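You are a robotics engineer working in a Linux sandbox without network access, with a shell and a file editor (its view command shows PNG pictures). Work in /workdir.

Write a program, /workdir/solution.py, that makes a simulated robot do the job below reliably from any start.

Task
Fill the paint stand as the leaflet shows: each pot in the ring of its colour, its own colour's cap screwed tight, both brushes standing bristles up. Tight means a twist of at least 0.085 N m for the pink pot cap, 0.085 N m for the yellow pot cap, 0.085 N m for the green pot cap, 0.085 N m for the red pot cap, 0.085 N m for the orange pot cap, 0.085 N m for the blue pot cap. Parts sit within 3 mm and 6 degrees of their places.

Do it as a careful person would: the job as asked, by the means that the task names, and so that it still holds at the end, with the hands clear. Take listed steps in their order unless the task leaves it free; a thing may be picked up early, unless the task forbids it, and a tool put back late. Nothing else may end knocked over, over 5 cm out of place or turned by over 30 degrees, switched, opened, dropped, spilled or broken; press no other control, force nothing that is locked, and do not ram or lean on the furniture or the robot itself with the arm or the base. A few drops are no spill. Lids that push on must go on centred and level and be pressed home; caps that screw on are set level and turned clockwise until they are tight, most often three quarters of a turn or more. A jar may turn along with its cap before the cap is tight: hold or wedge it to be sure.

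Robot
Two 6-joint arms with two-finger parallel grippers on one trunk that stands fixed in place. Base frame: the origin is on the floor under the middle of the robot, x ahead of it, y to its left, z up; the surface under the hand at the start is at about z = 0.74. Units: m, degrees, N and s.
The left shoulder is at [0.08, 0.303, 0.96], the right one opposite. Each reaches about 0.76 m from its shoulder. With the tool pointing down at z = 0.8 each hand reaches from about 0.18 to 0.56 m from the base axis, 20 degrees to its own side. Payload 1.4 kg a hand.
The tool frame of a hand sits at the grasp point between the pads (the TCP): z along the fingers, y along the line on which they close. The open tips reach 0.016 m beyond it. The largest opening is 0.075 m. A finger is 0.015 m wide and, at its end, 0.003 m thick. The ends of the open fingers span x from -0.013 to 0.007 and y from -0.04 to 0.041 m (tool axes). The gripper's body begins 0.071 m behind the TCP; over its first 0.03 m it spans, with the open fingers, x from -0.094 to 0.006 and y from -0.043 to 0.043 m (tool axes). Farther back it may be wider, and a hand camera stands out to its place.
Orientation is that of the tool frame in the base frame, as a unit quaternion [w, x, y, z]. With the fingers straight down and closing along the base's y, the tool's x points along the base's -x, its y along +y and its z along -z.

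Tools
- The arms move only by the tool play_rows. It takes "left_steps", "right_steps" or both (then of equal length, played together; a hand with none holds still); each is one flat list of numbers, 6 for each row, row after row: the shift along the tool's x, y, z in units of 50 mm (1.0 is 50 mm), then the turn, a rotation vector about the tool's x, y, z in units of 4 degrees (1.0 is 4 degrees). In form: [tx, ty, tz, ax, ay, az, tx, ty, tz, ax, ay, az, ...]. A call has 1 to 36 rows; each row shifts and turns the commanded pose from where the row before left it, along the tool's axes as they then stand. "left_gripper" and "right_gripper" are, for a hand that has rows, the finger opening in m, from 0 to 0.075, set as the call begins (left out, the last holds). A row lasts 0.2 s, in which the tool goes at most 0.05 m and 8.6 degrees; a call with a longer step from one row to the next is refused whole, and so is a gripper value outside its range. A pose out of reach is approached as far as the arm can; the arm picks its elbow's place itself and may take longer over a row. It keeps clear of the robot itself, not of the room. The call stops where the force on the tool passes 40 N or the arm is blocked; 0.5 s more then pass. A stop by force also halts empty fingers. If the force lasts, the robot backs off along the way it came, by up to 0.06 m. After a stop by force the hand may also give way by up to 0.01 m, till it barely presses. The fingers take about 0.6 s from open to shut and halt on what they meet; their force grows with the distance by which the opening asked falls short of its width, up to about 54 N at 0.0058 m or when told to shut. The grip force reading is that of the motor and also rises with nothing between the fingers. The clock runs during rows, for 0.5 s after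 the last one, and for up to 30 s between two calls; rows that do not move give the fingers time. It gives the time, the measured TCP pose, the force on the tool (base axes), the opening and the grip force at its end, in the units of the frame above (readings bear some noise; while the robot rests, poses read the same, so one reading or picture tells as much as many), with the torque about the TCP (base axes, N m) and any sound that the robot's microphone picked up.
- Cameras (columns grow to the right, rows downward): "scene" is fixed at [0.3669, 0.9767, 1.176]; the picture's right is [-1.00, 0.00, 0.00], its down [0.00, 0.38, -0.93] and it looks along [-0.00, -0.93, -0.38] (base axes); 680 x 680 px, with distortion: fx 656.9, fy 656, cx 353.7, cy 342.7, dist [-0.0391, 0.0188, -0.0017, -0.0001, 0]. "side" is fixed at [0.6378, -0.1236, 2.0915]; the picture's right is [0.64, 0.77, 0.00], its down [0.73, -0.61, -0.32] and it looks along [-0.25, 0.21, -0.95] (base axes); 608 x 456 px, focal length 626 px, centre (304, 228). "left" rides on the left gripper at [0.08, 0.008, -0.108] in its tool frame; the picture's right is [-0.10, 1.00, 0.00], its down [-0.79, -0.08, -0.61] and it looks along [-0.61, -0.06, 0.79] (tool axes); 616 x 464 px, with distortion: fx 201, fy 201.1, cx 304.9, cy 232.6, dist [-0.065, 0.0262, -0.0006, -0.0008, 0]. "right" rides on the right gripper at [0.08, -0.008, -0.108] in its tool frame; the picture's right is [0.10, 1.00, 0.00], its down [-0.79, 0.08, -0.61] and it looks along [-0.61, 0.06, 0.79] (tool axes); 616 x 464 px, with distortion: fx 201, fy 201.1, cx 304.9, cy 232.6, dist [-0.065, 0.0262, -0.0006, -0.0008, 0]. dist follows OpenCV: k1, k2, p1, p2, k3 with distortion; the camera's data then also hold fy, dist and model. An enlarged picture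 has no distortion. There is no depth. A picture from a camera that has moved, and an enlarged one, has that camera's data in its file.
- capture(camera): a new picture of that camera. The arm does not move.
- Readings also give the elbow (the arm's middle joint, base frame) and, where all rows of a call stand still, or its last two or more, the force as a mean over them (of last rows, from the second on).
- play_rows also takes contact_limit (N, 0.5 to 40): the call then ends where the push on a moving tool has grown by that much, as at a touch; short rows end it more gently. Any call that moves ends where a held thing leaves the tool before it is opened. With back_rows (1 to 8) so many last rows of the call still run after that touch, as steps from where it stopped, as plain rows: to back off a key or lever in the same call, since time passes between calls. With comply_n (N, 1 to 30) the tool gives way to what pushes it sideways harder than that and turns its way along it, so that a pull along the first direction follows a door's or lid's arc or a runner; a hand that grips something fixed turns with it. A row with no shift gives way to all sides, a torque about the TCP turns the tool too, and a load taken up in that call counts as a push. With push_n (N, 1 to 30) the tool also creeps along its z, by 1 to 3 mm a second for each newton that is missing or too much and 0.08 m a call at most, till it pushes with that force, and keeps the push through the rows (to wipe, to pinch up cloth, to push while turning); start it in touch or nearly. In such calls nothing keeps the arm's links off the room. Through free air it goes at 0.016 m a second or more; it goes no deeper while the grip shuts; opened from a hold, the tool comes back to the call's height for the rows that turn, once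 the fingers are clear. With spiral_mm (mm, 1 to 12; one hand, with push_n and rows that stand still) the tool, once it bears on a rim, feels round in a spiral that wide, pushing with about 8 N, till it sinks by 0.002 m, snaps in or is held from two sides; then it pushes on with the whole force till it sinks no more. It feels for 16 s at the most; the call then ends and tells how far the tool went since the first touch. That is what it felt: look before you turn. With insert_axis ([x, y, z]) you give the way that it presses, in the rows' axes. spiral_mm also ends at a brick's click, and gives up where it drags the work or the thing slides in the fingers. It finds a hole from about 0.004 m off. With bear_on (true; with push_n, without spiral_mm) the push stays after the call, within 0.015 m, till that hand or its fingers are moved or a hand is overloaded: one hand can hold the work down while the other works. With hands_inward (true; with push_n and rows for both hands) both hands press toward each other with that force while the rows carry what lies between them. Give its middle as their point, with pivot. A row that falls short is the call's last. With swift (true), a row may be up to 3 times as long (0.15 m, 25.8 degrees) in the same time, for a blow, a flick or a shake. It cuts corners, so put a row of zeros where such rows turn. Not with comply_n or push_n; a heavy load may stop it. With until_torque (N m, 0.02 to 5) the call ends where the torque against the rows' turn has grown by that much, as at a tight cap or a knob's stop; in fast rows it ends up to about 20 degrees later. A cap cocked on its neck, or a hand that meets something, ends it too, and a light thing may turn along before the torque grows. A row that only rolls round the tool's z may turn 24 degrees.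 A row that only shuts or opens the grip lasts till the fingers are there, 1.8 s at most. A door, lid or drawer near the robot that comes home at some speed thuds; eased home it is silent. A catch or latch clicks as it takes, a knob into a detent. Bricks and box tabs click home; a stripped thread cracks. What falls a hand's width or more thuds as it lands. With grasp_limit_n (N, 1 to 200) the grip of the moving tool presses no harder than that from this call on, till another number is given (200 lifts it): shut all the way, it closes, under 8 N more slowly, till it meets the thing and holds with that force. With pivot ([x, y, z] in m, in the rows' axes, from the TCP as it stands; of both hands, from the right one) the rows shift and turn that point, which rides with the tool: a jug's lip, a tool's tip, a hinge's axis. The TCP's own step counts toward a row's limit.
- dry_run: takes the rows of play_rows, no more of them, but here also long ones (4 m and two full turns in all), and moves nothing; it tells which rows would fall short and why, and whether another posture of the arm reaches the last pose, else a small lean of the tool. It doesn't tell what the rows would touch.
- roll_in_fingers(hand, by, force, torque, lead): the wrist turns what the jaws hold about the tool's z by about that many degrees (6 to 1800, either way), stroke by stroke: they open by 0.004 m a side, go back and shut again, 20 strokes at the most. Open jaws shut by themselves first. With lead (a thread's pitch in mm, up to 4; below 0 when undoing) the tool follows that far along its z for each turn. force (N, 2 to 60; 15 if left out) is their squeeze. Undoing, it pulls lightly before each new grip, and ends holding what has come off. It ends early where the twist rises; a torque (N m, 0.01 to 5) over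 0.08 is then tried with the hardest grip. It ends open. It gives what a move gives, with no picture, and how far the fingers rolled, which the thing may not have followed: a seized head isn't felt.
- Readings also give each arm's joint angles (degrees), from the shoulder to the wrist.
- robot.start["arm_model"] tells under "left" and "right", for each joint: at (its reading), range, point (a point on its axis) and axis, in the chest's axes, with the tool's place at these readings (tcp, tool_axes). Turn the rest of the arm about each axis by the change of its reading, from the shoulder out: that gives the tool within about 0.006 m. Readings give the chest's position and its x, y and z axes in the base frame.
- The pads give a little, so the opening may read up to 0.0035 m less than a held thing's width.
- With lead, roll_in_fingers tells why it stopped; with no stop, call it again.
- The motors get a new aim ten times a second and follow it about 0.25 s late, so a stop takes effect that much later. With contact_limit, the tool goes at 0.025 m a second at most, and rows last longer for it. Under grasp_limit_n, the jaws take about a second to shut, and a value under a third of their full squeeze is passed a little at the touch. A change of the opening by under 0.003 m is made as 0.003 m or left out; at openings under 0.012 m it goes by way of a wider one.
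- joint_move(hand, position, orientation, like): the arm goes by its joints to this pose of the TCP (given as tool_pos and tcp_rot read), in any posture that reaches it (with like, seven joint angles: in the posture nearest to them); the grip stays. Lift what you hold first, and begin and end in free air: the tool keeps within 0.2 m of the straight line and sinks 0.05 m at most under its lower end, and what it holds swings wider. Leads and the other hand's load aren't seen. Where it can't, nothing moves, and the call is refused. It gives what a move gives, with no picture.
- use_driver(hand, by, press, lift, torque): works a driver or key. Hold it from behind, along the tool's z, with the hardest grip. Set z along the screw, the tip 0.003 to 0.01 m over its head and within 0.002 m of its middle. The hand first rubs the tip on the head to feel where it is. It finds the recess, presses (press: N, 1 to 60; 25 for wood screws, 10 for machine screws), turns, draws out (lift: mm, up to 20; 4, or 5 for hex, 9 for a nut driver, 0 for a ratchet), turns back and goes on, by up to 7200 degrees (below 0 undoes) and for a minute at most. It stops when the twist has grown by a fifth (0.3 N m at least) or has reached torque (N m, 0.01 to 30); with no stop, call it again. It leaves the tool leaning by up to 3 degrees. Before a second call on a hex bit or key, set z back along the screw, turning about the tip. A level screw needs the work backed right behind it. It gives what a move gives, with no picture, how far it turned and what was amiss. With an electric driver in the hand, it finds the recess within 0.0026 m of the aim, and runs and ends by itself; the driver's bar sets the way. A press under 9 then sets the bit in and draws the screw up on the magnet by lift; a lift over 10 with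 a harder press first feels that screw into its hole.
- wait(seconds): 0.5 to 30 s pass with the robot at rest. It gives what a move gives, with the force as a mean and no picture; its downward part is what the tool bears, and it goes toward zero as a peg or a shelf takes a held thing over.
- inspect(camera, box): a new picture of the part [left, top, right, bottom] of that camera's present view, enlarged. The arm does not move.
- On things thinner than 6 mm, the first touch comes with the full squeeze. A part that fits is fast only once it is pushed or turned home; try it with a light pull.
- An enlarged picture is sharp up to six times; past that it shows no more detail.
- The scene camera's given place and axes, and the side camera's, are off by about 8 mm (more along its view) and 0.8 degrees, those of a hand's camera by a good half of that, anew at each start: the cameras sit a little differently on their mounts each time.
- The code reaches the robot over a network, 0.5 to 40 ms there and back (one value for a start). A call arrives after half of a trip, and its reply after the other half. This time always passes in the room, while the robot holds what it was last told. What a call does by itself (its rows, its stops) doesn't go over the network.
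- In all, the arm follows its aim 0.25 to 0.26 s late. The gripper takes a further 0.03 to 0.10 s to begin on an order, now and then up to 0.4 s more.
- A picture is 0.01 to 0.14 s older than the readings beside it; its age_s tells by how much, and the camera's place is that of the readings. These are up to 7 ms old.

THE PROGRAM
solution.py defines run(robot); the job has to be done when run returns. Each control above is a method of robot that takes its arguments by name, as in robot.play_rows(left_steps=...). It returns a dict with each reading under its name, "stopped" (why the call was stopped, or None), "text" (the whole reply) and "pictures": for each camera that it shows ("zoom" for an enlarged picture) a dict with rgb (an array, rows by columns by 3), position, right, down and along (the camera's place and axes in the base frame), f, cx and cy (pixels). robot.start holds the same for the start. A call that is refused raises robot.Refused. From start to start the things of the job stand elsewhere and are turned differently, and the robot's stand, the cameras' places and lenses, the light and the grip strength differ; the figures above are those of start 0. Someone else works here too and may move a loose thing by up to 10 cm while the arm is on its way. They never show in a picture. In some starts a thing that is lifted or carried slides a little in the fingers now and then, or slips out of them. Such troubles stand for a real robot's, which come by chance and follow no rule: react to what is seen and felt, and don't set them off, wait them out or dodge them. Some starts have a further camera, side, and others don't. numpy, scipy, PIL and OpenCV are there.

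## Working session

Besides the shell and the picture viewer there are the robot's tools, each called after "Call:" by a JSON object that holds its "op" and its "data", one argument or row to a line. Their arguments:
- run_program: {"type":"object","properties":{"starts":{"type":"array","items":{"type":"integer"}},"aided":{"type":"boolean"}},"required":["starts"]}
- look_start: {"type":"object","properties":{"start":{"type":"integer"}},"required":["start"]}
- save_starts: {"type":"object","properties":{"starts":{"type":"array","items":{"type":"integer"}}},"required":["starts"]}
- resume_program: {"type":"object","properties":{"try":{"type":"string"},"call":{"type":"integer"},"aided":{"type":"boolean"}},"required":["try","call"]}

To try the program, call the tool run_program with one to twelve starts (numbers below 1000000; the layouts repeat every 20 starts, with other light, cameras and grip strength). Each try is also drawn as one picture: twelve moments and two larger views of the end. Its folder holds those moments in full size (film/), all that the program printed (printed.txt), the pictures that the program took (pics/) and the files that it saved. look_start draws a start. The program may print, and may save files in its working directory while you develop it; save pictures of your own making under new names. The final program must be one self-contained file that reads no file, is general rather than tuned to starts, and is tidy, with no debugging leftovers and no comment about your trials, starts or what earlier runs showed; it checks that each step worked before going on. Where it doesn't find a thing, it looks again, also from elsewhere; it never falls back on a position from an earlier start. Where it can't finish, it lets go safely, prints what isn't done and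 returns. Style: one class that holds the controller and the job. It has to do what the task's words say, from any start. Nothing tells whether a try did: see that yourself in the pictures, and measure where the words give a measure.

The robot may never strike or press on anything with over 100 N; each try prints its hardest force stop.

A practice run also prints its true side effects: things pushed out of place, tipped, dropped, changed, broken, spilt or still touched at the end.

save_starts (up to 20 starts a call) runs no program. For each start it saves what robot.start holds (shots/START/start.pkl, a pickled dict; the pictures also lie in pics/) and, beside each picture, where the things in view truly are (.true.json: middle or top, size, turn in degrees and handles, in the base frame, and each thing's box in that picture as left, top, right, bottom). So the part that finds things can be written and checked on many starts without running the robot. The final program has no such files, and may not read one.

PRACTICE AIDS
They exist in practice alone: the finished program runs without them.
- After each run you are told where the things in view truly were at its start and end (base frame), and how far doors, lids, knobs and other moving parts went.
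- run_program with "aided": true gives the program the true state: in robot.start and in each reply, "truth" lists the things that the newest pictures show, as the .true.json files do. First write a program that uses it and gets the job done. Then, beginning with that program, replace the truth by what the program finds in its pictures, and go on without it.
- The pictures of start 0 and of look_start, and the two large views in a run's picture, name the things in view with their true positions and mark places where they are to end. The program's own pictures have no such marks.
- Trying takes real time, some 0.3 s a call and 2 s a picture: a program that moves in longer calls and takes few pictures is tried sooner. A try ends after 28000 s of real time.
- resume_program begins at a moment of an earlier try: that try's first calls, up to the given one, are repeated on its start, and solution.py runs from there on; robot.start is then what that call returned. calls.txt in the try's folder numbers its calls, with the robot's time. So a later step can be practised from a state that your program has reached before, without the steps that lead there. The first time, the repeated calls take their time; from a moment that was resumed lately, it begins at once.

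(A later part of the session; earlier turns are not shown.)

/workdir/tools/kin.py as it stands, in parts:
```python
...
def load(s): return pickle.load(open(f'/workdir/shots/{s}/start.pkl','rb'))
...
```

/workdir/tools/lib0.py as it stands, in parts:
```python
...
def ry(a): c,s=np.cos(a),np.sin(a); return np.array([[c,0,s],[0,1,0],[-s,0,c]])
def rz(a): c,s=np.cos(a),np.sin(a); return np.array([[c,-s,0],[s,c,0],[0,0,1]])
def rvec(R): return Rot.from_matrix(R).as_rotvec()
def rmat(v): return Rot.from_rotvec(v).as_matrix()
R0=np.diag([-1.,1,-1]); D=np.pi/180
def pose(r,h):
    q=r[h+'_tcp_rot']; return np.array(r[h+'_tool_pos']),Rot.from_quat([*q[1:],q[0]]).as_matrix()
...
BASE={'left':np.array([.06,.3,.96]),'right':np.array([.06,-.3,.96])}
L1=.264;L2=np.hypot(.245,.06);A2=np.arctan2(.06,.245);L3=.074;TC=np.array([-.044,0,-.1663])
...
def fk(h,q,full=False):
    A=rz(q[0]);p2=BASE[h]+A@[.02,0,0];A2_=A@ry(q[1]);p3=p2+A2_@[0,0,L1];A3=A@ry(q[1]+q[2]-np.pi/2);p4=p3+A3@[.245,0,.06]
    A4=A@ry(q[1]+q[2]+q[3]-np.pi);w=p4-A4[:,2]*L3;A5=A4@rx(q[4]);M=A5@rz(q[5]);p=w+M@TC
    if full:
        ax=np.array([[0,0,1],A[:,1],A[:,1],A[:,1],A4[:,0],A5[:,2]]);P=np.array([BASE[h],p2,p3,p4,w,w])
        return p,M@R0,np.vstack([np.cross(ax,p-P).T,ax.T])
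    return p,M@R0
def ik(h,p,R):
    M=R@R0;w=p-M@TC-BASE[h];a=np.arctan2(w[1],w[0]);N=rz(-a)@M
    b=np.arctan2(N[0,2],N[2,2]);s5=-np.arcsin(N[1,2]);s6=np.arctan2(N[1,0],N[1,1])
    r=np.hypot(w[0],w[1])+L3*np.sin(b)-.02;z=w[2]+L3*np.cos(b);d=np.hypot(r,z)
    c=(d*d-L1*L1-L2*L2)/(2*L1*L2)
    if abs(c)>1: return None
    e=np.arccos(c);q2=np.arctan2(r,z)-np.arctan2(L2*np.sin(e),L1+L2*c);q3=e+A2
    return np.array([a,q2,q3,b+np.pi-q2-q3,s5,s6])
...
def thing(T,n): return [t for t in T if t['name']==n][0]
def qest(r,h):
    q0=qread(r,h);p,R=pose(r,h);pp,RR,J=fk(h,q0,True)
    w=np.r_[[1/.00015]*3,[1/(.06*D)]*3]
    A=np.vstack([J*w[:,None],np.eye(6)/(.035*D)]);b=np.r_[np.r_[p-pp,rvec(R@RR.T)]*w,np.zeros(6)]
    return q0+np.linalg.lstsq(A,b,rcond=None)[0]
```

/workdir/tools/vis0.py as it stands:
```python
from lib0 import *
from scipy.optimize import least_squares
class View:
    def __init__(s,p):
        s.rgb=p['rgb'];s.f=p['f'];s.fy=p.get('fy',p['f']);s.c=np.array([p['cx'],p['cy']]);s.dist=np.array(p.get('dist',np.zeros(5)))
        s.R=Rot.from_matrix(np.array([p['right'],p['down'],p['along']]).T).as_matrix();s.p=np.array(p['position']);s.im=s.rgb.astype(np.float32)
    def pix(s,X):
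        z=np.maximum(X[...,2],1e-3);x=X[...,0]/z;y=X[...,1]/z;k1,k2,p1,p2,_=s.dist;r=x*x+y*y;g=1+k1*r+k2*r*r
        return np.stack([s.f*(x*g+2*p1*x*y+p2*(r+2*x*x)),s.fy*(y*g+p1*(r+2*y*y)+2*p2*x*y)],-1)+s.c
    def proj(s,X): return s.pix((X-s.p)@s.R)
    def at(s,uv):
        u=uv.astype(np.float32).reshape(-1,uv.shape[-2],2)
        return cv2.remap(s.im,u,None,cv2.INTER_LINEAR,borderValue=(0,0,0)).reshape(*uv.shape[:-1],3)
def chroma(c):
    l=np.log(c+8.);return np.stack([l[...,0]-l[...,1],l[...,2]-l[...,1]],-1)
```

View /workdir/v/a.png

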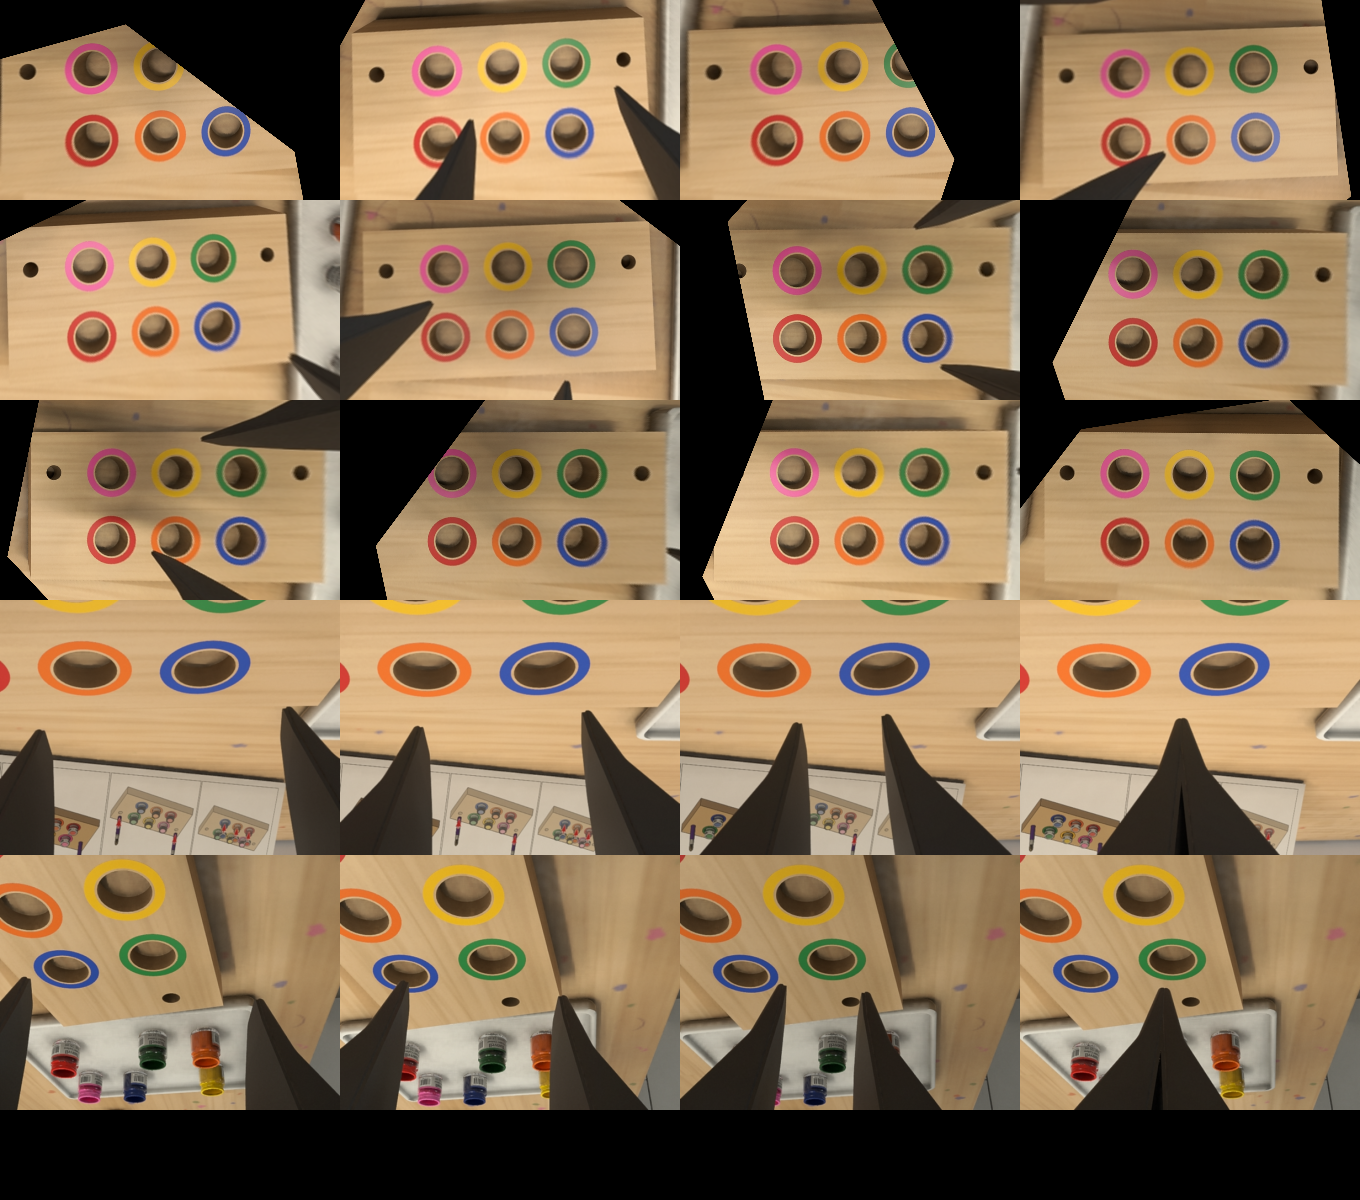

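```bash
cd /workdir; cat > /tmp/a.py <<'E'
import sys; sys.path.insert(0,'/workdir/tools')
from vis0 import *
from kin import load,truth
np.set_printoptions(precision=2,suppress=True,linewidth=170)
RINGS={'pink':(-.064,.034),'yellow':(0,.034),'green':(.064,.034),'red':(-.064,-.034),'orange':(0,-.034),'blue':(.064,-.034)}
M=cv2.imread('/workdir/v/a.png')[...,::-1].astype(float)
a=np.linspace(0,6.28,40)
for tile,cs in (((340,0),[(97,70),(162,66),(226,62),(98,141),(164,137),(229,132)]),((340,200),[(104,69),(167,67),(231,64),(105,137),(170,135),(233,132)]),((680,400),[(113,73),(178,73),(243,73),(114,141),(179,141),(244,141)])):
    w=np.median(M[tile[1]+95:tile[1]+110,tile[0]+80:tile[0]+240].reshape(-1,3),0); print('wood',w,chroma(w))
    for n,c in zip(RINGS,cs):
        col=np.median(M[(tile[1]+c[1]+21.5*np.sin(a)).astype(int),(tile[0]+c[0]+21.5*np.cos(a)).astype(int)],0)
        print('  ',n,col,chroma(col)-chroma(w),np.log((col+8)/(w+8)))
for s in range(20):
    st=load(s); print(s,[ (c,chroma(np.median(st['pictures'][c]['rgb'][60:130,150:460].reshape(-1,3),0))) for c in ('left','right')],[(st['pictures'][c]['f'],st['pictures'][c]['rgb'].shape[:2]) for c in ('left','right')], (st['pictures']['left']['position']-pose(st,'left')[0])@pose(st,'left')[1]*1e3,st['pictures']['left']['along']@pose(st,'left')[1])
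E
python3 /tmp/a.py
```

```text
wood [235.  194.5 147. ] [ 0.18 -0.27]
   pink [245.  115.5 161. ] [0.53 0.58] [ 0.04 -0.49  0.09]
   yellow [254. 208.  87.] [ 0.01 -0.55] [ 0.08  0.06 -0.49]
   green [ 98.5 157.   96.5] [-0.62 -0.19] [-0.82 -0.2  -0.39]
   red [218.   73.5  60.5] [0.84 0.09] [-0.07 -0.91 -0.82]
   orange [251. 135.  67.] [ 0.41 -0.38] [ 0.06 -0.35 -0.73]
   blue [ 81.  100.  176.5] [-0.38  0.8 ] [-1.   -0.63  0.17]
wood [177. 147. 107.] [ 0.18 -0.3 ]
   pink [206.   83.5 132. ] [0.67 0.72] [ 0.15 -0.53  0.2 ]
   yellow [184.5 141.   30. ] [ 0.08 -1.07] [ 0.04 -0.04 -1.11]
   green [ 58.  116.5  63.5] [-0.81 -0.26] [-1.03 -0.22 -0.48]
   red [186.5  72.   62.5] [0.71 0.17] [ 0.05 -0.66 -0.49]
   orange [224.5 118.   66.5] [ 0.44 -0.23] [ 0.23 -0.21 -0.43]
   blue [ 97. 109. 166.] [-0.29  0.7 ] [-0.57 -0.28  0.41]
wood [212. 177. 130.] [ 0.17 -0.29]
   pink [234.  107.  156.5] [0.57 0.65] [ 0.1  -0.48  0.18]
   yellow [216.  168.5  44. ] [ 0.07 -0.93] [ 0.02 -0.05 -0.98]
   green [ 63.  125.5  66. ] [-0.8 -0.3] [-1.13 -0.33 -0.62]
   red [215.  81.  72.] [0.75 0.19] [ 0.01 -0.73 -0.55]
   orange [241. 120.  51.] [ 0.49 -0.48] [ 0.12 -0.37 -0.85]
   blue [ 59.  81. 159.] [-0.46  0.92] [-1.19 -0.73  0.19]
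0 [('left', array([ 0.2 , -0.31])), ('right', array([ 0.15, -0.27]))] [(201.0, (464, 616)), (201.0, (464, 616))] [  80.48    7.6  -107.69] [-0.61 -0.06  0.79]
1 [('left', array([ 0.04, -0.01])), ('right', array([ 0.06, -0.07]))] [(201.0, (464, 616)), (201.0, (464, 616))] [  79.3    8.6 -107.7] [-0.61 -0.06  0.79]
2 [('left', array([ 0.09, -0.12])), ('right', array([ 0.08, -0.11]))] [(201.0, (464, 616)), (201.0, (464, 616))] [  79.79    7.8  -106.76] [-0.61 -0.06  0.79]
3 [('left', array([ 0.14, -0.19])), ('right', array([ 0.1 , -0.16]))] [(201.0, (464, 616)), (201.0, (464, 616))] [  79.19    6.88 -107.77] [-0.61 -0.06  0.79]
4 [('left', array([ 0.08, -0.12])), ('right', array([ 0.09, -0.12]))] [(201.0, (464, 616)), (201.0, (464, 616))] [  79.52    6.94 -107.82] [-0.61 -0.06  0.79]
5 [('left', array([ 0.09, -0.14])), ('right', array([ 0.08, -0.11]))] [(201.0, (464, 616)), (201.0, (464, 616))] [  80.64    7.69 -107.8 ] [-0.61 -0.06  0.79]
6 [('left', array([ 0.03, -0.16])), ('right', array([ 0.04, -0.14]))] [(201.0, (464, 616)), (201.0, (464, 616))] [  78.94    7.11 -107.53] [-0.61 -0.06  0.79]
7 [('left', array([ 0.22, -0.28])), ('right', array([ 0.03, -0.12]))] [(201.0, (464, 616)), (201.0, (464, 616))] [  80.3     7.57 -107.77] [-0.61 -0.06  0.79]
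8 [('left', array([ 0.16, -0.27])), ('right', array([ 0.22, -0.29]))] [(201.0, (464, 616)), (201.0, (464, 616))] [  80.78    7.55 -108.12] [-0.61 -0.06  0.79]
9 [('left', array([ 0.07, -0.1 ])), ('right', array([ 0.06, -0.08]))] [(201.0, (464, 616)), (201.0, (464, 616))] [  80.05    8.94 -107.74] [-0.61 -0.06  0.79]
10 [('left', array([ 0.07, -0.06])), ('right', array([ 0.07, -0.08]))] [(201.0, (464, 616)), (201.0, (464, 616))] [  78.7     7.29 -105.4 ] [-0.61 -0.06  0.79]
11 [('left', array([ 0.05, -0.02])), ('right', array([ 0.05, -0.08]))] [(201.0, (464, 616)), (201.0, (464, 616))] [  79.72    8.58 -108.07] [-0.61 -0.06  0.79]
12 [('left', array([ 0.15, -0.24])), ('right', array([ 0.2 , -0.24]))] [(201.0, (464, 616)), (201.0, (464, 616))] [  80.38    7.21 -107.76] [-0.61 -0.06  0.79]
13 [('left', array([ 0.06, -0.1 ])), ('right', array([ 0.05, -0.1 ]))] [(201.0, (464, 616)), (201.0, (464, 616))] [  79.37    7.34 -107.79] [-0.61 -0.06  0.79]
14 [('left', array([ 0.13, -0.21])), ('right', array([ 0.14, -0.18]))] [(201.0, (464, 616)), (201.0, (464, 616))] [  79.72    8.69 -107.75] [-0.61 -0.06  0.79]
15 [('left', array([ 0.19, -0.21])), ('right', array([ 0.05, -0.11]))] [(201.0, (464, 616)), (201.0, (464, 616))] [  78.98    8.66 -107.89] [-0.61 -0.06  0.79]
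16 [('left', array([ 0.17, -0.29])), ('right', array([ 0.16, -0.24]))] [(201.0, (464, 616)), (201.0, (464, 616))] [  79.17    8.14 -107.68] [-0.61 -0.06  0.79]
17 [('left', array([ 0.06, -0.08])), ('right', array([ 0.02, -0.06]))] [(201.0, (464, 616)), (201.0, (464, 616))] [  80.22    8.53 -107.81] [-0.61 -0.06  0.79]
18 [('left', array([ 0.05, -0.1 ])), ('right', array([ 0.02, -0.08]))] [(201.0, (464, 616)), (201.0, (464, 616))] [  79.5     6.82 -108.  ] [-0.61 -0.06  0.79]
19 [('left', array([ 0.03, -0.1 ])), ('right', array([ 0.18, -0.22]))] [(201.0, (464, 616)), (201.0, (464, 616))] [  80.51    8.2  -107.7 ] [-0.61 -0.06  0.79]
```

```bash
cd /workdir; cat >> tools/vis0.py <<'E'
from scipy.ndimage import gaussian_filter1d
RINGS={'pink':(-.064,.034),'yellow':(0,.034),'green':(.064,.034),'red':(-.064,-.034),'orange':(0,-.034),'blue':(.064,-.034)}
HUE={'pink':47,'yellow':-87,'green':-162,'red':10,'orange':-37,'blue':114}
RO,RI=.0245,.0185
def wood_of(v):
    c=v.im[::4,::4].reshape(-1,3);ch=chroma(c);m=(c[:,1]>60)&(c[:,0]<250);w=np.array([.18,-.29])
    for r in (.2,.12,.08): w=np.median(ch[m&(np.linalg.norm(ch-w,axis=1)<r)],0)
    return w
def ring_edges(v,R,t,reach,wood,ro=RO,ri=RI,rings=RINGS):
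    """R,t: stand->camera"""
    out=[];a=np.arange(48)*2*np.pi/48;e=np.stack([np.cos(a),np.sin(a),0*a],1)
    for k,(n,c) in enumerate(rings.items()):
        c=np.r_[c,0];u=np.array([np.cos(HUE[n]*D),np.sin(HUE[n]*D)])
        for rad,sg in ((ro,1),(ri,-1)):
            X=c+rad*e;Xc=X@R.T+t;uv=v.pix(Xc);tan=v.pix((X+1e-4*e@rz(np.pi/2).T)@R.T+t)-uv;rd=(v.pix((X+1e-4*e)@R.T+t)-uv)/1e-4
            nrm=np.stack([tan[:,1],-tan[:,0]],1);nrm/=np.linalg.norm(nrm,axis=1)[:,None]+1e-9;sc=(nrm*rd).sum(1);nrm*=np.sign(sc)[:,None]*sg;sc=np.abs(sc)
            d=np.clip(sc*(.002 if sg>0 else .001),1.2,4);half=np.maximum(reach*sc,2)+d
            s=np.linspace(-1,1,61)[None]*half[:,None];col=v.at(uv[:,None]+s[...,None]*nrm[:,None]);ch=chroma(col)-wood
            g=ch@u;off=np.abs(ch@[-u[1],u[0]]);i=np.arange(61)[None];st=np.maximum(np.round(d/half*30).astype(int),1)[:,None];rows=np.arange(48)[:,None]
            lo=np.clip(i-st,0,60);hi=np.clip(i+st,0,60)
            good=(g[rows,lo]>.28)&(off[rows,lo]<.45*g[rows,lo])&(np.linalg.norm(ch[rows,hi],axis=-1)<.27)&(col[rows,hi].sum(-1)>.8*col[rows,lo].sum(-1))&(col[rows,hi].min(-1)>25)&(i>=st)&(i<=60-st)
            gr=-gaussian_filter1d(col,1.5,axis=1,order=1);gr=np.linalg.norm(gr,axis=-1)*good
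            j=gr.argmax(1);okk=(gr.max(1)>0)&(Xc[:,2]>.02)&(sc*.006>2)
            for m in np.nonzero(okk)[0]:
                A,B=col[m,lo[m,j[m]]],col[m,hi[m,j[m]]];seg=col[m,lo[m,j[m]]:hi[m,j[m]]+1];tt=(seg-B)@(A-B)/((A-B)@(A-B)+1)
                pos=s[m,lo[m,j[m]]]+(tt.sum()-.5)*(s[m,1]-s[m,0])
                out.append(np.r_[X[m],uv[m]+pos*nrm[m],nrm[m],k,sg])
    return np.array(out).reshape(-1,9)
def solve(v,R,t,E,scale):
    f=lambda x:((v.pix(E[:,:3]@(rmat(x[:3])@R).T+t+x[3:])-E[:,3:5])*E[:,5:7]).sum(1)
    o=least_squares(lambda x:np.r_[f(x),x[:3]/.1,x[3:]/.03],np.zeros(6),loss='cauchy',f_scale=scale,x_scale=[1,1,1,.1,.1,.1])
    return rmat(o.x[:3])@R,t+o.x[3:],f(o.x)
def coarse(v,R,t,wood):
    u,w=np.meshgrid(np.arange(-80,81)*2e-3,np.arange(-60,61)*2e-3);X=np.stack([u,w,0*u],-1);col=v.at(v.pix(X@R.T+t));ch=chroma(col)-wood
    r=np.hypot(*np.mgrid[-15:16,-15:16])*2e-3;ker=((r>RI)&(r<RO)).astype('f');ker/=ker.sum();o=((r<RI-.003)|((r>RO+.002)&(r<.03))).astype('f');ker-=o/o.sum()
    P=[];Q=[]
    for n,c in RINGS.items():
        a=np.array([np.cos(HUE[n]*D),np.sin(HUE[n]*D)]);g=ch@a;m=((g>(.5 if n=='blue' else .3))&(np.abs(ch@[-a[1],a[0]])<.4*g)&(col.max(-1)>50)).astype('f')
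        s=cv2.filter2D(m,-1,ker,borderType=cv2.BORDER_CONSTANT)*(np.hypot(u-c[0],w-c[1])<.035);j=np.unravel_index(s.argmax(),s.shape)
        if s[j]>.25: P.append([*c,0]);Q.append(v.pix(X[j]@R.T+t))
    P=np.array(P);Q=np.array(Q)
    if len(P)<2: return None
    o=least_squares(lambda x:np.r_[(v.pix(P@(rmat(x[:3])@R).T+t+x[3:])-Q).ravel()/3,x[:3]/.04,x[3:]/.01],np.zeros(6),loss='soft_l1')
    return rmat(o.x[:3])@R,t+o.x[3:]
def fit_stand(v,Rs,ps,**k):
    R=v.R.T@Rs;t=v.R.T@(ps-v.p);wood=wood_of(v);c=coarse(v,R,t,wood)
    if c is None: return None
    R,t=c
    for reach,sc in ((.004,2),(.002,1),(.001,.5)):
        E=ring_edges(v,R,t,reach,wood,**k)
        if len(E)<30: return None
        R,t,res=solve(v,R,t,E,sc)
    return R,t,E,res
E
cat > /tmp/a.py <<'E'
import sys; sys.path.insert(0,'/workdir/tools')
from vis0 import *
np.set_printoptions(precision=2,suppress=True,linewidth=170)
ALL=[]
for run in ('004_start0','004_start11'):
  log,pics=pickle.load(open(f'/workdir/runs/{run}/log.pkl','rb'))
  for P in pics:
    if P['tag']=='tips': continue
    v=View(P['pic']);T=thing(log[0][3]['truth'],'paint stand');Rs=rz(T['yaw']*D);ps=np.r_[T['centre'][:2],.774]
    f=fit_stand(v,Rs,ps)
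    if f is None: print('none');continue
    R,t,E,res=f;Rc=Rs@R.T;pc=ps-Rc@t;h=P['cam'];p,Rt=pose(P['last'],h)
    dR=Rc@v.R.T;tip=pc+dR@(p-v.p)
    print(h[0],P['tag'],len(E),f'{np.median(np.abs(res)):.2f}','tcp err',(tip-p)*1e3,'rot',rvec(dR)/D,'q',np.round(qest(P['last'],h)/D))
    ALL.append((run,h,P['tag'],v,R,t,E,Rc,pc,qest(P['last'],h),p,Rt))
pickle.dump(ALL,open('/tmp/all.pkl','wb'))
E
time python3 /tmp/a.py
```

```text
l cal 448 0.26 tcp err [ 3.62  4.36 -3.29] rot [ 2.46  1.69 -1.76] q [-29.   7. 126.   9.   8.   4.]
l cal 549 0.18 tcp err [4.46 5.88 0.46] rot [ 1.7   1.95 -2.27] q [-29.   7. 117.  48.   7.  47.]
l cal 524 0.24 tcp err [ 2.21  1.87 -2.42] rot [ 1.99  1.36 -1.98] q [-29.   6. 124.  21.  -7. -18.]
l cal 576 0.21 tcp err [ 2.03 -0.7   2.07] rot [ 0.63  2.36 -2.13] q [-28.  20.  94.  66.  -5. -41.]
l cal 576 0.19 tcp err [ 5.71 10.4   0.64] rot [ 2.75  2.23 -1.86] q [-43.  15. 100.  59.  25.  80.]
l cal 576 0.17 tcp err [5.55 0.19 2.13] rot [ 0.63  2.08 -2.11] q [-23.  33.  76.  74.  -1.  -1.]
l cal 573 0.24 tcp err [-1.32 -0.38  1.05] rot [ 0.74  2.05 -2.15] q [-23.   7. 112.  54. -15. -67.]
l cal 574 0.16 tcp err [4.92 3.3  1.17] rot [ 0.91  1.83 -1.95] q [-24.  22.  95.  59.  -5.  10.]
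l cal 434 0.26 tcp err [-0.04 -0.25  0.61] rot [ 0.88  1.53 -1.9 ] q [-19.  18. 101.  45. -27. -54.]
l cal 521 0.20 tcp err [ 2.98 -0.76  2.16] rot [ 0.01  2.44 -1.8 ] q [-21.  37.  78.  73.   0. -49.]
l cal 493 0.20 tcp err [ 4.15 -0.78  2.54] rot [ 0.17  2.36 -1.79] q [-23.  37.  82.  70.   3. -35.]
l cal 468 0.27 tcp err [ 0.86 -0.12  0.44] rot [ 1.    1.8  -2.11] q [-22.  25.  94.  48. -18. -43.]
l cal 576 0.17 tcp err [ 4.92  8.14 -0.15] rot [ 1.68  2.04 -1.95] q [-30.   6. 112.  55.   8.  58.]
l cal 576 0.21 tcp err [ 5.06  7.75 -1.48] rot [ 2.77  2.14 -1.79] q [-36.   1. 133.  23.  25.  49.]
l full 570 0.27 tcp err [ 4.64  7.87 -1.18] rot [ 2.82  1.94 -1.71] q [-36.   1. 133.  23.  25.  49.]
l z2 511 0.28 tcp err [ 5.2   7.7  -1.72] rot [ 2.78  2.14 -1.8 ] q [-36.   1. 133.  23.  25.  49.]
r cal 576 0.24 tcp err [ -2.97 -10.16   0.09] rot [-0.79 -0.23 -0.25] q [51. 51. 58. 54. 14. 50.]
r cal 576 0.20 tcp err [-7.24 -5.99 -0.49] rot [-0.74 -0.18 -0.13] q [53. 35. 85. 28.  3. 10.]
r cal 562 0.21 tcp err [-5.93 -5.81  1.81] rot [-0.9  -0.3   0.08] q [48. 57. 49. 65. 13. 31.]
r cal 559 0.22 tcp err [-6.65 -5.25 -0.13] rot [-0.81 -0.2  -0.21] q [50. 44. 72. 34.  5.  3.]
r cal 576 0.18 tcp err [-5.94 -6.69  0.13] rot [-0.89 -0.3  -0.27] q [52. 39. 68. 49.  7. 16.]
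r cal 576 0.19 tcp err [-6.62  1.55 -2.41] rot [-0.73 -0.29  0.03] q [ 64.  46.  66.  44. -33. -48.]
r cal 576 0.19 tcp err [-8.65 -1.5   0.58] rot [-0.84 -0.27  0.02] q [ 54.  35.  81.  33.  -3. -18.]
r cal 540 0.28 tcp err [-4.94 -9.1  -0.68] rot [-0.91 -0.2   0.03] q [52. 55. 52. 55. 19. 48.]
r cal 567 0.25 tcp err [-4.46  3.16 -2.79] rot [-0.84 -0.2  -0.1 ] q [ 60.  60.  39.  65. -35. -62.]
r cal 570 0.20 tcp err [-5.85  2.92  0.7 ] rot [-1.   -0.23  0.07] q [ 52.  55.  53.  58.  -8. -46.]
r cal 566 0.18 tcp err [-4.87  2.92  1.16] rot [-1.07 -0.27  0.11] q [ 51.  58.  45.  66.  -4. -49.]
r cal 576 0.20 tcp err [-8.24 -2.77  1.12] rot [-0.8  -0.29  0.03] q [50. 34. 90. 30.  1. -5.]
r cal 552 0.24 tcp err [ -2.13 -10.02   0.77] rot [-0.88 -0.28 -0.09] q [51. 57. 49. 67. 19. 60.]
r cal 576 0.19 tcp err [-6.8  -6.8   1.23] rot [-0.82 -0.25  0.03] q [51. 29. 84. 44. 14. 23.]
r full 532 0.22 tcp err [-7.25 -7.1   1.49] rot [-0.71 -0.32  0.12] q [51. 29. 84. 44. 14. 23.]
r z2 566 0.26 tcp err [-6.9  -6.78  1.08] rot [-0.85 -0.33 -0.  ] q [51. 29. 84. 44. 14. 23.]
l cal 380 0.29 tcp err [ 3.18  1.28 -8.24] rot [ 2.19  0.62 -3.99] q [-35.  35.  86.  21.   7.   3.]
l cal 441 0.31 tcp err [ 0.4   1.91 -5.72] rot [ 0.59  1.34 -4.07] q [-36.  37.  74.  61.   8.  47.]
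l cal 431 0.26 tcp err [ 0.63 -0.32 -7.23] rot [ 1.27  0.31 -4.3 ] q [-35.  35.  82.  33.  -8. -20.]
l cal 463 0.29 tcp err [ 2.84  4.51 -8.34] rot [ 1.8   2.15 -3.57] q [-45.  53.  42.  78.  25.  74.]
l cal 492 0.25 tcp err [-1.26 -0.57 -6.04] rot [-0.2   0.75 -4.01] q [-32.  38.  67.  67. -15. -66.]
l cal 392 0.30 tcp err [-1.28 -2.02 -6.71] rot [-0.18  0.02 -3.91] q [-28.  57.  40.  68. -27. -53.]
l cal 390 0.40 tcp err [ 1.58  2.97 -6.44] rot [ 0.65  1.57 -3.76] q [-37.  39.  67.  68.   9.  58.]
l cal 423 0.34 tcp err [ 3.03  4.13 -7.46] rot [ 2.25  1.49 -3.83] q [-41.  27.  98.  30.  25.  46.]
l cal 361 0.29 tcp err [ 0.38  0.85 -6.5 ] rot [-0.12  1.04 -3.8 ] q [-34.  55.  50.  73.  -5.  46.]
l cal 576 0.25 tcp err [-0.45 -1.27 -6.9 ] rot [ 0.05  0.57 -4.08] q [-27.  45.  62.  57. -15. -61.]
l cal 480 0.30 tcp err [ 1.45  1.98 -7.39] rot [ 1.74  1.43 -4.16] q [-39.  35.  84.  40.  18.  52.]
l cal 459 0.31 tcp err [ 1.52  0.58 -7.41] rot [ 2.28  0.44 -4.17] q [-37.  25. 101.  19.   8.  11.]
l cal 264 0.28 tcp err [ 3.32  2.68 -8.07] rot [ 2.42  2.06 -3.61] q [-39.  41.  62.  58.  29.  66.]
l cal 458 0.29 tcp err [ 0.86  2.73 -8.38] rot [ 1.34  1.96 -4.05] q [-41.  54.  54.  61.  18.  33.]
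l full 284 0.32 tcp err [ 0.59  2.39 -8.16] rot [ 1.67  1.64 -4.04] q [-41.  54.  54.  61.  18.  33.]
l z2 437 0.35 tcp err [ 1.11  2.66 -8.56] rot [ 1.33  2.1  -4.03] q [-41.  54.  54.  61.  18.  33.]
r cal 558 0.21 tcp err [-6.31  1.37  2.37] rot [ 1.12 -2.3  -0.18] q [34. 42. 76. 33.  5.  3.]
r cal 576 0.17 tcp err [-4.22  0.24  1.62] rot [ 1.2  -2.31 -0.48] q [35. 35. 75. 47.  7. 17.]
r cal 576 0.24 tcp err [-8.35  4.9   0.66] rot [ 1.39 -1.34 -0.34] q [ 49.  40.  75.  41. -33. -48.]
r cal 563 0.23 tcp err [-7.27  3.55  0.12] rot [ 1.09 -2.   -0.23] q [ 40.  57.  46.  60.   0. -20.]
r cal 576 0.19 tcp err [-9.19  2.77  2.07] rot [ 1.04 -1.94 -0.05] q [ 37.  31.  90.  30.  -3. -18.]
r cal 550 0.21 tcp err [-3.92  1.59  1.73] rot [ 1.45 -2.38 -0.27] q [36. 43. 70. 47. 17. 46.]
r cal 456 0.23 tcp err [-7.33  5.54 -1.16] rot [ 1.37 -1.25 -0.53] q [ 45.  53.  50.  61. -36. -65.]
r cal 572 0.24 tcp err [-7.2   4.78  1.59] rot [ 1.06 -1.86 -0.18] q [ 35.  49.  60.  55.  -9. -47.]
r cal 571 0.21 tcp err [-6.81  4.95  1.4 ] rot [ 0.94 -1.92 -0.19] q [ 34.  52.  53.  63.  -4. -51.]
r cal 576 0.18 tcp err [-7.11  2.24  3.02] rot [ 1.02 -2.32 -0.13] q [33. 31. 94. 29.  1. -6.]
r cal 576 0.18 tcp err [-1.48  0.34  0.03] rot [ 1.5  -2.54 -0.64] q [34. 49. 60. 64. 20. 62.]
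r cal 576 0.15 tcp err [-5.4   2.08  1.93] rot [ 1.25 -2.48 -0.15] q [32. 26. 87. 47. 15. 26.]
r cal 576 0.17 tcp err [-6.14 -0.06  3.86] rot [ 0.93 -2.64 -0.22] q [26. 32. 94. 20. 19. 26.]
r cal 576 0.18 tcp err [-7.01  4.28  0.64] rot [ 1.28 -1.75 -0.28] q [ 39.  47.  57.  60. -12. -33.]
r full 575 0.17 tcp err [-7.39  4.35  0.6 ] rot [ 1.38 -2.01 -0.21] q [ 39.  47.  57.  60. -12. -33.]
r z2 512 0.30 tcp err [-6.99  4.25  0.31] rot [ 1.25 -1.8  -0.29] q [ 39.  47.  57.  60. -12. -33.]
real	0m7.949s
user	0m6.854s
sys	0m0.998s
```

```bash
cd /workdir; cat > /tmp/b.py <<'E'
import sys; sys.path.insert(0,'/workdir/tools')
from vis0 import *
np.set_printoptions(precision=3,suppress=True,linewidth=170)
ALL=pickle.load(open('/tmp/all.pkl','rb'))
C=np.array([[*c,0] for c in RINGS.values()])
def res(g,A,x):
    v,R,t,E=A[3:7];c=C[E[:,7].astype(int)];e=E[:,:3]-c;e/=np.linalg.norm(e,axis=1)[:,None]
    X=c*[1,1+g[0]/34,1]+e*np.where(E[:,8]>0,RO+g[1]*1e-3,RI+g[2]*1e-3)[:,None]
    uv=v.pix(X@(rmat(x[:3])@R).T+t+x[3:]); uv=(uv-v.c)*(1+g[3]/100)+v.c+g[4:6]+g[6:8]*v.f/201
    return ((uv-E[:,3:5])*E[:,5:7]).sum(1)+g[8]*E[:,8]*0+g[8]
for sel in (('004_start0','left'),('004_start0','right'),('004_start11','left'),('004_start11','right')):
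  S=[A for A in ALL if A[:2]==sel and A[2]=='cal']
  for free in ([0,1,2,8],[0,1,2,3,4,5,8]):
    g=np.zeros(9);X=[np.zeros(6) for A in S]
    for it in range(4):
        H=0;b=0;st=[]
        for A,x in zip(S,X):
            r=res(g,A,x);w=1/np.sqrt(1+(r/.4)**2)
            Jx=np.array([(res(g,A,x+1e-6*e)-r)/1e-6 for e in np.eye(6)]).T*w[:,None];Jg=np.array([(res(g+1e-4*e,A,x)-r)/1e-4 for e in np.eye(9)[free]]).T*w[:,None]
            Pn=np.linalg.pinv(Jx);Jp=Jg-Jx@(Pn@Jg);H=H+Jp.T@Jp;b=b+Jp.T@(r*w);st.append((Pn,Jg,r*w))
        d=-np.linalg.solve(H,b);g[free]+=d;X=[x-Pn@(r+Jg@d) for x,(Pn,Jg,r) in zip(X,st)]
    print(sel,g,np.median(np.abs(np.concatenate([res(g,A,x) for A,x in zip(S,X)]))))
E
time python3 /tmp/b.py
```

```text
('004_start0', 'left') [-0.016  0.067 -0.401  0.     0.     0.     0.     0.    -0.35 ] 0.0880183998745187
('004_start0', 'left') [-0.013  0.073 -0.406  0.001 -0.554 -1.146  0.     0.    -0.357] 0.08623099195879691
('004_start0', 'right') [-0.     0.085 -0.44   0.     0.     0.     0.     0.    -0.328] 0.0824220552225338
('004_start0', 'right') [-0.009  0.088 -0.445  0.065 -0.287 -0.561  0.     0.    -0.334] 0.07933173572995625
('004_start11', 'left') [ 0.017  0.058 -0.372  0.     0.     0.     0.     0.    -0.57 ] 0.11041416702385765
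('004_start11', 'left') [ 0.011  0.06  -0.375 -0.074 -0.504 -1.022  0.     0.    -0.573] 0.10889488699053518
('004_start11', 'right') [-0.025  0.056 -0.427  0.     0.     0.     0.     0.    -0.228] 0.0981392988419051
('004_start11', 'right') [-0.016  0.063 -0.427  0.186 -0.487  0.106  0.     0.    -0.233] 0.09579653380476383
real	0m1.538s
user	0m1.355s
sys	0m0.261s
```

```bash
cd /workdir; sed -i 's/RO,RI=.0245,.0185/RO,RI=.02455,.0181/; s/s.c=np.array(\[p\[.cx.\],p\[.cy.\]\])/s.c=np.array([p["cx"],p["cy"]])-.5/; s/(tt.sum()-.5)\*(s\[m,1\]-s\[m,0\])/(tt.sum()-.5)*(s[m,1]-s[m,0])+.35/' tools/vis0.py; python3 /tmp/a.py >/dev/null; cat > /tmp/b.py <<'E'
import sys; sys.path.insert(0,'/workdir/tools')
from vis0 import *
np.set_printoptions(precision=2,suppress=True,linewidth=170)
ALL=pickle.load(open('/tmp/all.pkl','rb'))
def grav(h,q):
    p,R,J=fk(h,q,True);A=rz(q[0]);ax=J[3:].T
    p2=BASE[h]+A@[.02,0,0];p3=p2+A@ry(q[1])@[0,0,L1];p4=p3+A@ry(q[1]+q[2]-np.pi/2)@[.245,0,.06];w=p-R@R0@TC
    P=[BASE[h],p2,p3,p4,w,w];ms=[(1,1.2,(p2+p3)/2),(2,1.0,(p3+p4)/2),(3,.45,(p4+w)/2),(4,.4,w+R[:,2]*.02),(5,.6,w+R[:,2]*.09)]
    return np.array([sum(m*np.cross(c-P[j],[0,0,-9.8])@ax[j] for k,m,c in ms if k>=j) for j in range(6)])
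for run in ('004_start0','004_start11'):
 for h in ('left','right'):
  S=[A for A in ALL if A[:2]==(run,h) and A[2]=='cal']
  def res(x,mode):
    out=[]
    for A in S:
        v=A[3];Rc,pc,q,p,Rt=A[7:12];p0,Ra=fk(h,q);p1,Rb=fk(h,q+x[6:12]*D+x[15:21]*D*grav(h,q)*(mode>1))
        Rm=Rt.T@v.R;pm=Rt.T@(v.p-p);pt=p+p1-p0;Rtt=Rb@Ra.T@Rt
        Rpred=Rtt@rmat(x[:3]*D)@Rm;ppred=pt+Rtt@(rmat(x[:3]*D)@pm+x[3:6]*1e-3)
        c=np.array([.43,.07,0]);G=rz(x[14]*D);Rc2=G@Rc;pc2=G@(pc-c)+c+[x[12]*1e-3,x[13]*1e-3,0]
        tip=lambda R_,p_:p_-R_@Rm.T@pm
        out.append(np.r_[(tip(Rc2,pc2)-tip(Rpred,ppred))*1e3,rvec(Rc2@Rpred.T)/D*4])
    return np.array(out)
  for mode in (0,1,2):
    pr=np.r_[[3]*3,[6]*3,[(.001 if mode==0 else 2)]*6,.5,.5,.4,[.5]*6]
    o=least_squares(lambda x:np.r_[res(x,mode).ravel()/.4,x/pr],np.zeros(21))
    r=res(o.x,mode);print(run,h,mode,'rms',r.std(0)/[1,1,1,4,4,4]);
    if mode: print('    mount',o.x[:6],'joint',o.x[6:12],'stand',o.x[12:15],'grav',o.x[16:])
E
time python3 /tmp/b.py
```

```text
004_start0 left 0 rms [1.2  1.51 2.72 1.32 0.59 0.15]
004_start0 left 1 rms [0.69 0.67 0.99 0.17 0.1  0.12]
    mount [ 0.12 -0.29  1.86 -5.93 -0.97 -1.31] joint [ 0.76  0.74 -0.38  2.33 -0.11 -0.34] stand [-4.69  2.74  0.72] grav [0. 0. 0. 0. 0.]
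004_start0 left 2 rms [0.49 0.69 0.49 0.12 0.12 0.11]
    mount [ 0.33 -0.21  1.84 -6.38 -0.96 -0.85] joint [ 0.74  2.23 -4.42  2.52 -0.01 -0.64] stand [-2.15  1.23  0.39] grav [-0.13  0.67 -0.06 -0.2   0.  ]
004_start0 right 0 rms [0.67 0.67 0.6  0.17 0.36 0.12]
004_start0 right 1 rms [0.7  0.67 0.61 0.07 0.05 0.13]
    mount [ 0.24  0.09 -0.44  4.15  5.14 -4.8 ] joint [-0.05  0.38 -0.04  0.18 -0.55 -0.41] stand [ 0.12  0.17 -0.21] grav [0. 0. 0. 0. 0.]
004_start0 right 2 rms [0.67 0.62 0.44 0.06 0.04 0.13]
    mount [ 0.22  0.06 -0.42  4.54  5.06 -3.43] joint [-0.02 -0.86  0.04  0.2  -0.58 -0.4 ] stand [-0.39 -0.35 -0.18] grav [0.09 0.02 0.22 0.24 0.  ]
004_start11 left 0 rms [0.9  0.88 1.18 0.7  0.38 0.28]
004_start11 left 1 rms [0.54 0.7  0.53 0.09 0.08 0.15]
    mount [ 0.44  0.01  2.85 -1.84 -1.32  4.15] joint [ 0.44  0.59 -0.12  0.84 -0.77 -1.19] stand [-1.41  0.77  0.43] grav [0. 0. 0. 0. 0.]
004_start11 left 2 rms [0.52 0.61 0.49 0.1  0.07 0.15]
    mount [ 0.39 -0.01  2.85 -1.5  -1.26  5.1 ] joint [ 0.45  0.12 -0.    0.88 -0.79 -1.14] stand [-1.58  0.86  0.51] grav [ 0.04 -0.04  0.33 -0.    0.  ]
004_start11 right 0 rms [0.87 0.56 1.51 0.91 0.84 0.21]
004_start11 right 1 rms [0.71 0.69 1.09 0.08 0.07 0.15]
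    mount [ 0.46  0.02 -0.31  3.95 -1.31 -0.29] joint [ 0.68 -0.88  1.44 -2.88  0.18  0.17] stand [3.22 2.89 1.32] grav [0. 0. 0. 0. 0.]
004_start11 right 2 rms [0.72 0.72 0.51 0.08 0.12 0.16]
    mount [ 0.42 -0.04 -0.25  4.37 -1.4   1.36] joint [ 0.69 -3.15  1.49 -2.9   0.09  0.08] stand [2.   1.71 1.18] grav [0.16 0.11 0.1  0.48 0.  ]
real	0m16.495s
user	0m16.406s
sys	0m0.151s
```

```bash
cd /workdir
cat > /tmp/a.py <<'E'
import sys; sys.path.insert(0,'/workdir/tools')
from vis0 import *
np.set_printoptions(precision=2,suppress=True,linewidth=170)
for run in ('004_start0','004_start11'):
    log,pics=pickle.load(open(f'/workdir/runs/{run}/log.pkl','rb'))
    for h in ('left','right'):
        L=[l for l in log if l[0]==h][1:43]
        lag=[];sg=[]
        for i in range(2,42,3):
            q=ik(h,L[i][1],L[i][2]);q2=ik(h,L[i][1]+[0,0,.01],L[i][2])
            if q is None or q2 is None: continue
            lag.append((q-qest(L[i][3],h))/D);sg.append((q-q2)/D)
        lag=np.array(lag);sg=np.array(sg)
        if run=='004_start0' or h=='left':
            print(run,h)
            for a,b in zip(lag,sg): print('  ',a,b)
    for P in pics:
        if P['tag']=='tips':
            v=View(P['pic']);h=P['cam'];w=P['last'][h+'_width'];g=cv2.GaussianBlur(v.im.max(-1),(0,0),1)
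            m=(g<75).astype('u1');n,lab=cv2.connectedComponents(m);m=np.isin(lab,[l for l in np.unique(lab[-1]) if l>0])
            p,R=pose(P['last'],h)
            out=[]
            for s in (-1,1):
                uv=v.proj(p+R@[.006,s*(w/2+.0015),.016]);x0=int(max(uv[0]-60,0));sub=m[:,x0:int(uv[0]+60)];y=np.argmax(sub.any(1));out.append([x0+np.nonzero(sub[y+3])[0].mean()-uv[0],y-uv[1]])
            print(h,w,v.f,np.array(out).ravel())
E
python3 /tmp/a.py
```

```text
004_start0 left
   [-0.16  0.44 -0.01  0.3   0.44  0.02] [ 0.    1.11  1.31 -2.42  0.    0.  ]
   [ 0.15  0.44  0.29 -0.11 -0.19  0.35] [ 0.    0.75  1.57 -2.31  0.    0.  ]
   [ 0.29  0.14  0.75 -0.39 -0.48 -0.31] [ 0.    0.99  1.41 -2.41  0.    0.  ]
   [ 0.17  0.61  0.29 -0.01  0.4  -0.19] [ 0.    0.37  1.8  -2.17  0.    0.  ]
   [-0.1   0.61  0.31 -0.26  0.38 -0.04] [ 0.    0.42  1.77 -2.19  0.    0.  ]
   [ 0.41  0.7   0.16 -0.12 -0.44 -0.54] [ 0.    0.23  1.91 -2.15  0.    0.  ]
   [ 0.42  0.54  0.31 -0.1  -0.26 -0.53] [ 0.    0.54  1.74 -2.27  0.    0.  ]
   [ 0.05  0.19  0.56 -0.24  0.19  0.12] [ 0.    0.49  1.65 -2.14  0.    0.  ]
   [ 0.32  0.52  0.21 -0.21 -0.55 -0.28] [ 0.    0.55  1.62 -2.17  0.    0.  ]
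   [-0.05  0.75  0.33 -0.24  0.48  0.24] [ 0.    0.47  1.55 -2.01  0.    0.  ]
   [-0.1   0.6   0.49 -0.38  0.49  0.2 ] [ 0.    0.62  1.33 -1.95  0.    0.  ]
   [ 0.45  0.68  0.23 -0.23 -0.42 -0.29] [ 0.    0.58  1.5  -2.08  0.    0.  ]
   [ 0.18  0.23  0.29 -0.29  0.39 -0.07] [ 0.    0.5   1.77 -2.28  0.    0.  ]
   [-0.01 -0.13  0.87 -0.49  0.5  -0.29] [ 0.    1.23  1.38 -2.61  0.    0.  ]
004_start0 right
   [ 0.4  -0.1   0.78 -0.44  0.19  0.17] [ 0.    0.23  1.85 -2.09  0.    0.  ]
   [ 0.29  0.36  1.29 -0.96 -0.27 -0.35] [ 0.    0.63  1.34 -1.97  0.    0.  ]
   [-0.29  0.25 -2.09  1.96  0.56  1.03] [ 0.   -0.07  2.4  -2.33  0.    0.  ]
   [-0.11  1.84 -1.79  1.7   0.24  0.48] [ 0.    0.51  1.42 -1.93  0.    0.  ]
   [-0.02 -0.09 -0.63  0.84  0.63  0.9 ] [ 0.    0.07  2.15 -2.22  0.    0.  ]
   [ 0.07  0.87 -0.33  0.67  0.05  0.36] [ 0.    0.39  1.61 -2.    0.    0.  ]
   [-0.58  1.37 -0.81  1.13  1.14  0.99] [ 0.    0.5   1.51 -2.01  0.    0.  ]
   [-0.35 -0.29 -0.9   1.07  0.73  0.88] [ 0.    0.04  2.2  -2.24  0.    0.  ]
   [-0.02 -0.62 -1.32  0.92  0.15  0.61] [ 0.   -0.81  3.84 -3.03  0.    0.  ]
   [-0.42 -0.05 -1.86  1.46  0.86  1.14] [ 0.    0.07  2.14 -2.21  0.    0.  ]
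   [-0.3   1.66 -4.55  4.15  1.82 -0.72] [ 0.   -0.44  3.13 -2.68  0.    0.  ]
   [-0.57  1.52 -1.74  2.59  1.96 -0.57] [ 0.    0.72  1.23 -1.94  0.    0.  ]
   [ -0.06   4.64 -10.65   8.43   2.1    2.52] [ 0.   -0.49  3.23 -2.74  0.    0.  ]
   [-0.83  2.9  -6.03  5.66  2.28  2.28] [ 0.    0.23  1.93 -2.16  0.    0.  ]
left 0.0749 807.9 [  4.6  -24.97  20.49 -30.26]
left 0.05 807.9 [  6.39 -24.24  17.56 -27.99]
left 0.0248 807.9 [  7.92 -25.31  13.66 -27.23]
left 0.0 807.9 [ 19.21 -26.62   2.46 -25.21]
right 0.0749 807.9 [-21.17   3.39 -51.58  -2.74]
right 0.05 807.9 [-48.35 -26.5  -33.4    4.98]
right 0.0248 807.9 [-26.83   2.83 -30.18   4.51]
right 0.0 807.9 [-20.39   4.66 -37.22   3.22]
004_start11 left
   [-0.07  0.71  0.2   0.02  0.37 -0.3 ] [ 0.    0.67  1.28 -1.95  0.    0.  ]
   [ 0.08  0.26  1.11 -0.65 -0.38  0.12] [ 0.    0.32  1.76 -2.08  0.    0.  ]
   [-0.06  0.74  0.77 -0.7  -0.22 -0.03] [ 0.    0.56  1.43 -1.99  0.    0.  ]
   [-0.2  -0.26  0.57 -0.56  0.44  0.48] [ 0.   -0.85  3.87 -3.02  0.    0.  ]
   [ 0.15  0.4   0.7  -0.6  -0.29 -0.21] [ 0.    0.07  2.16 -2.23  0.    0.  ]
   [ 0.32 -2.39  2.65 -1.5  -0.4   0.27] [ 0.   -0.67  3.54 -2.87  0.    0.  ]
   [ 0.03 -0.53  0.21 -0.31  0.15  0.15] [ 0.    0.04  2.21 -2.25  0.    0.  ]
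   [-0.13  0.79  0.79 -0.93  0.26 -0.  ] [ 0.    0.82  1.2  -2.02  0.    0.  ]
   [ 0.58  3.94 -8.16  6.53 -3.74 -0.42] [ 0.   -0.31  2.87 -2.56  0.    0.  ]
   [ 0.49  3.83 -5.68  5.24 -3.61  0.23] [ 0.    0.06  2.17 -2.23  0.    0.  ]
   [ 0.39  3.26 -4.93  5.47 -3.4   0.92] [ 0.    0.55  1.42 -1.97  0.    0.  ]
   [ 0.79  2.79 -3.71  4.68 -3.74  1.04] [ 0.    0.75  1.28 -2.03  0.    0.  ]
   [ 0.82  5.13 -7.43  5.88 -3.51  0.34] [ 0.   -0.21  2.64 -2.44  0.    0.  ]
   [ 0.55  3.48 -7.99  6.14 -4.06  0.14] [ 0.   -0.1   2.47 -2.36  0.    0.  ]
left 0.0751 807.9 [  13.96   12.84     nan -222.79]
left 0.05 807.9 [15.24 22.67 51.08 69.84]
left 0.0252 807.9 [22.85 16.56 27.05 28.02]
left 0.0 807.9 [38.08 30.13 21.25 31.56]
right 0.0751 807.9 [ 4.24  2.62  2.98 19.77]
right 0.05 807.9 [ 6.78 16.48  4.4  19.54]
right 0.0252 807.9 [ 6.75 17.4   4.81 19.07]
right 0.0 807.9 [14.02 19.1  -2.79 17.67]/tmp/a.py:24: RuntimeWarning: Mean of empty slice.
  uv=v.proj(p+R@[.006,s*(w/2+.0015),.016]);x0=int(max(uv[0]-60,0));sub=m[:,x0:int(uv[0]+60)];y=np.argmax(sub.any(1));out.append([x0+np.nonzero(sub[y+3])[0].mean()-uv[0],y-uv[1]])
numpy/_core/_methods.py:144: RuntimeWarning: invalid value encountered in scalar divide
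  ret = ret.dtype.type(ret / rcount)
```

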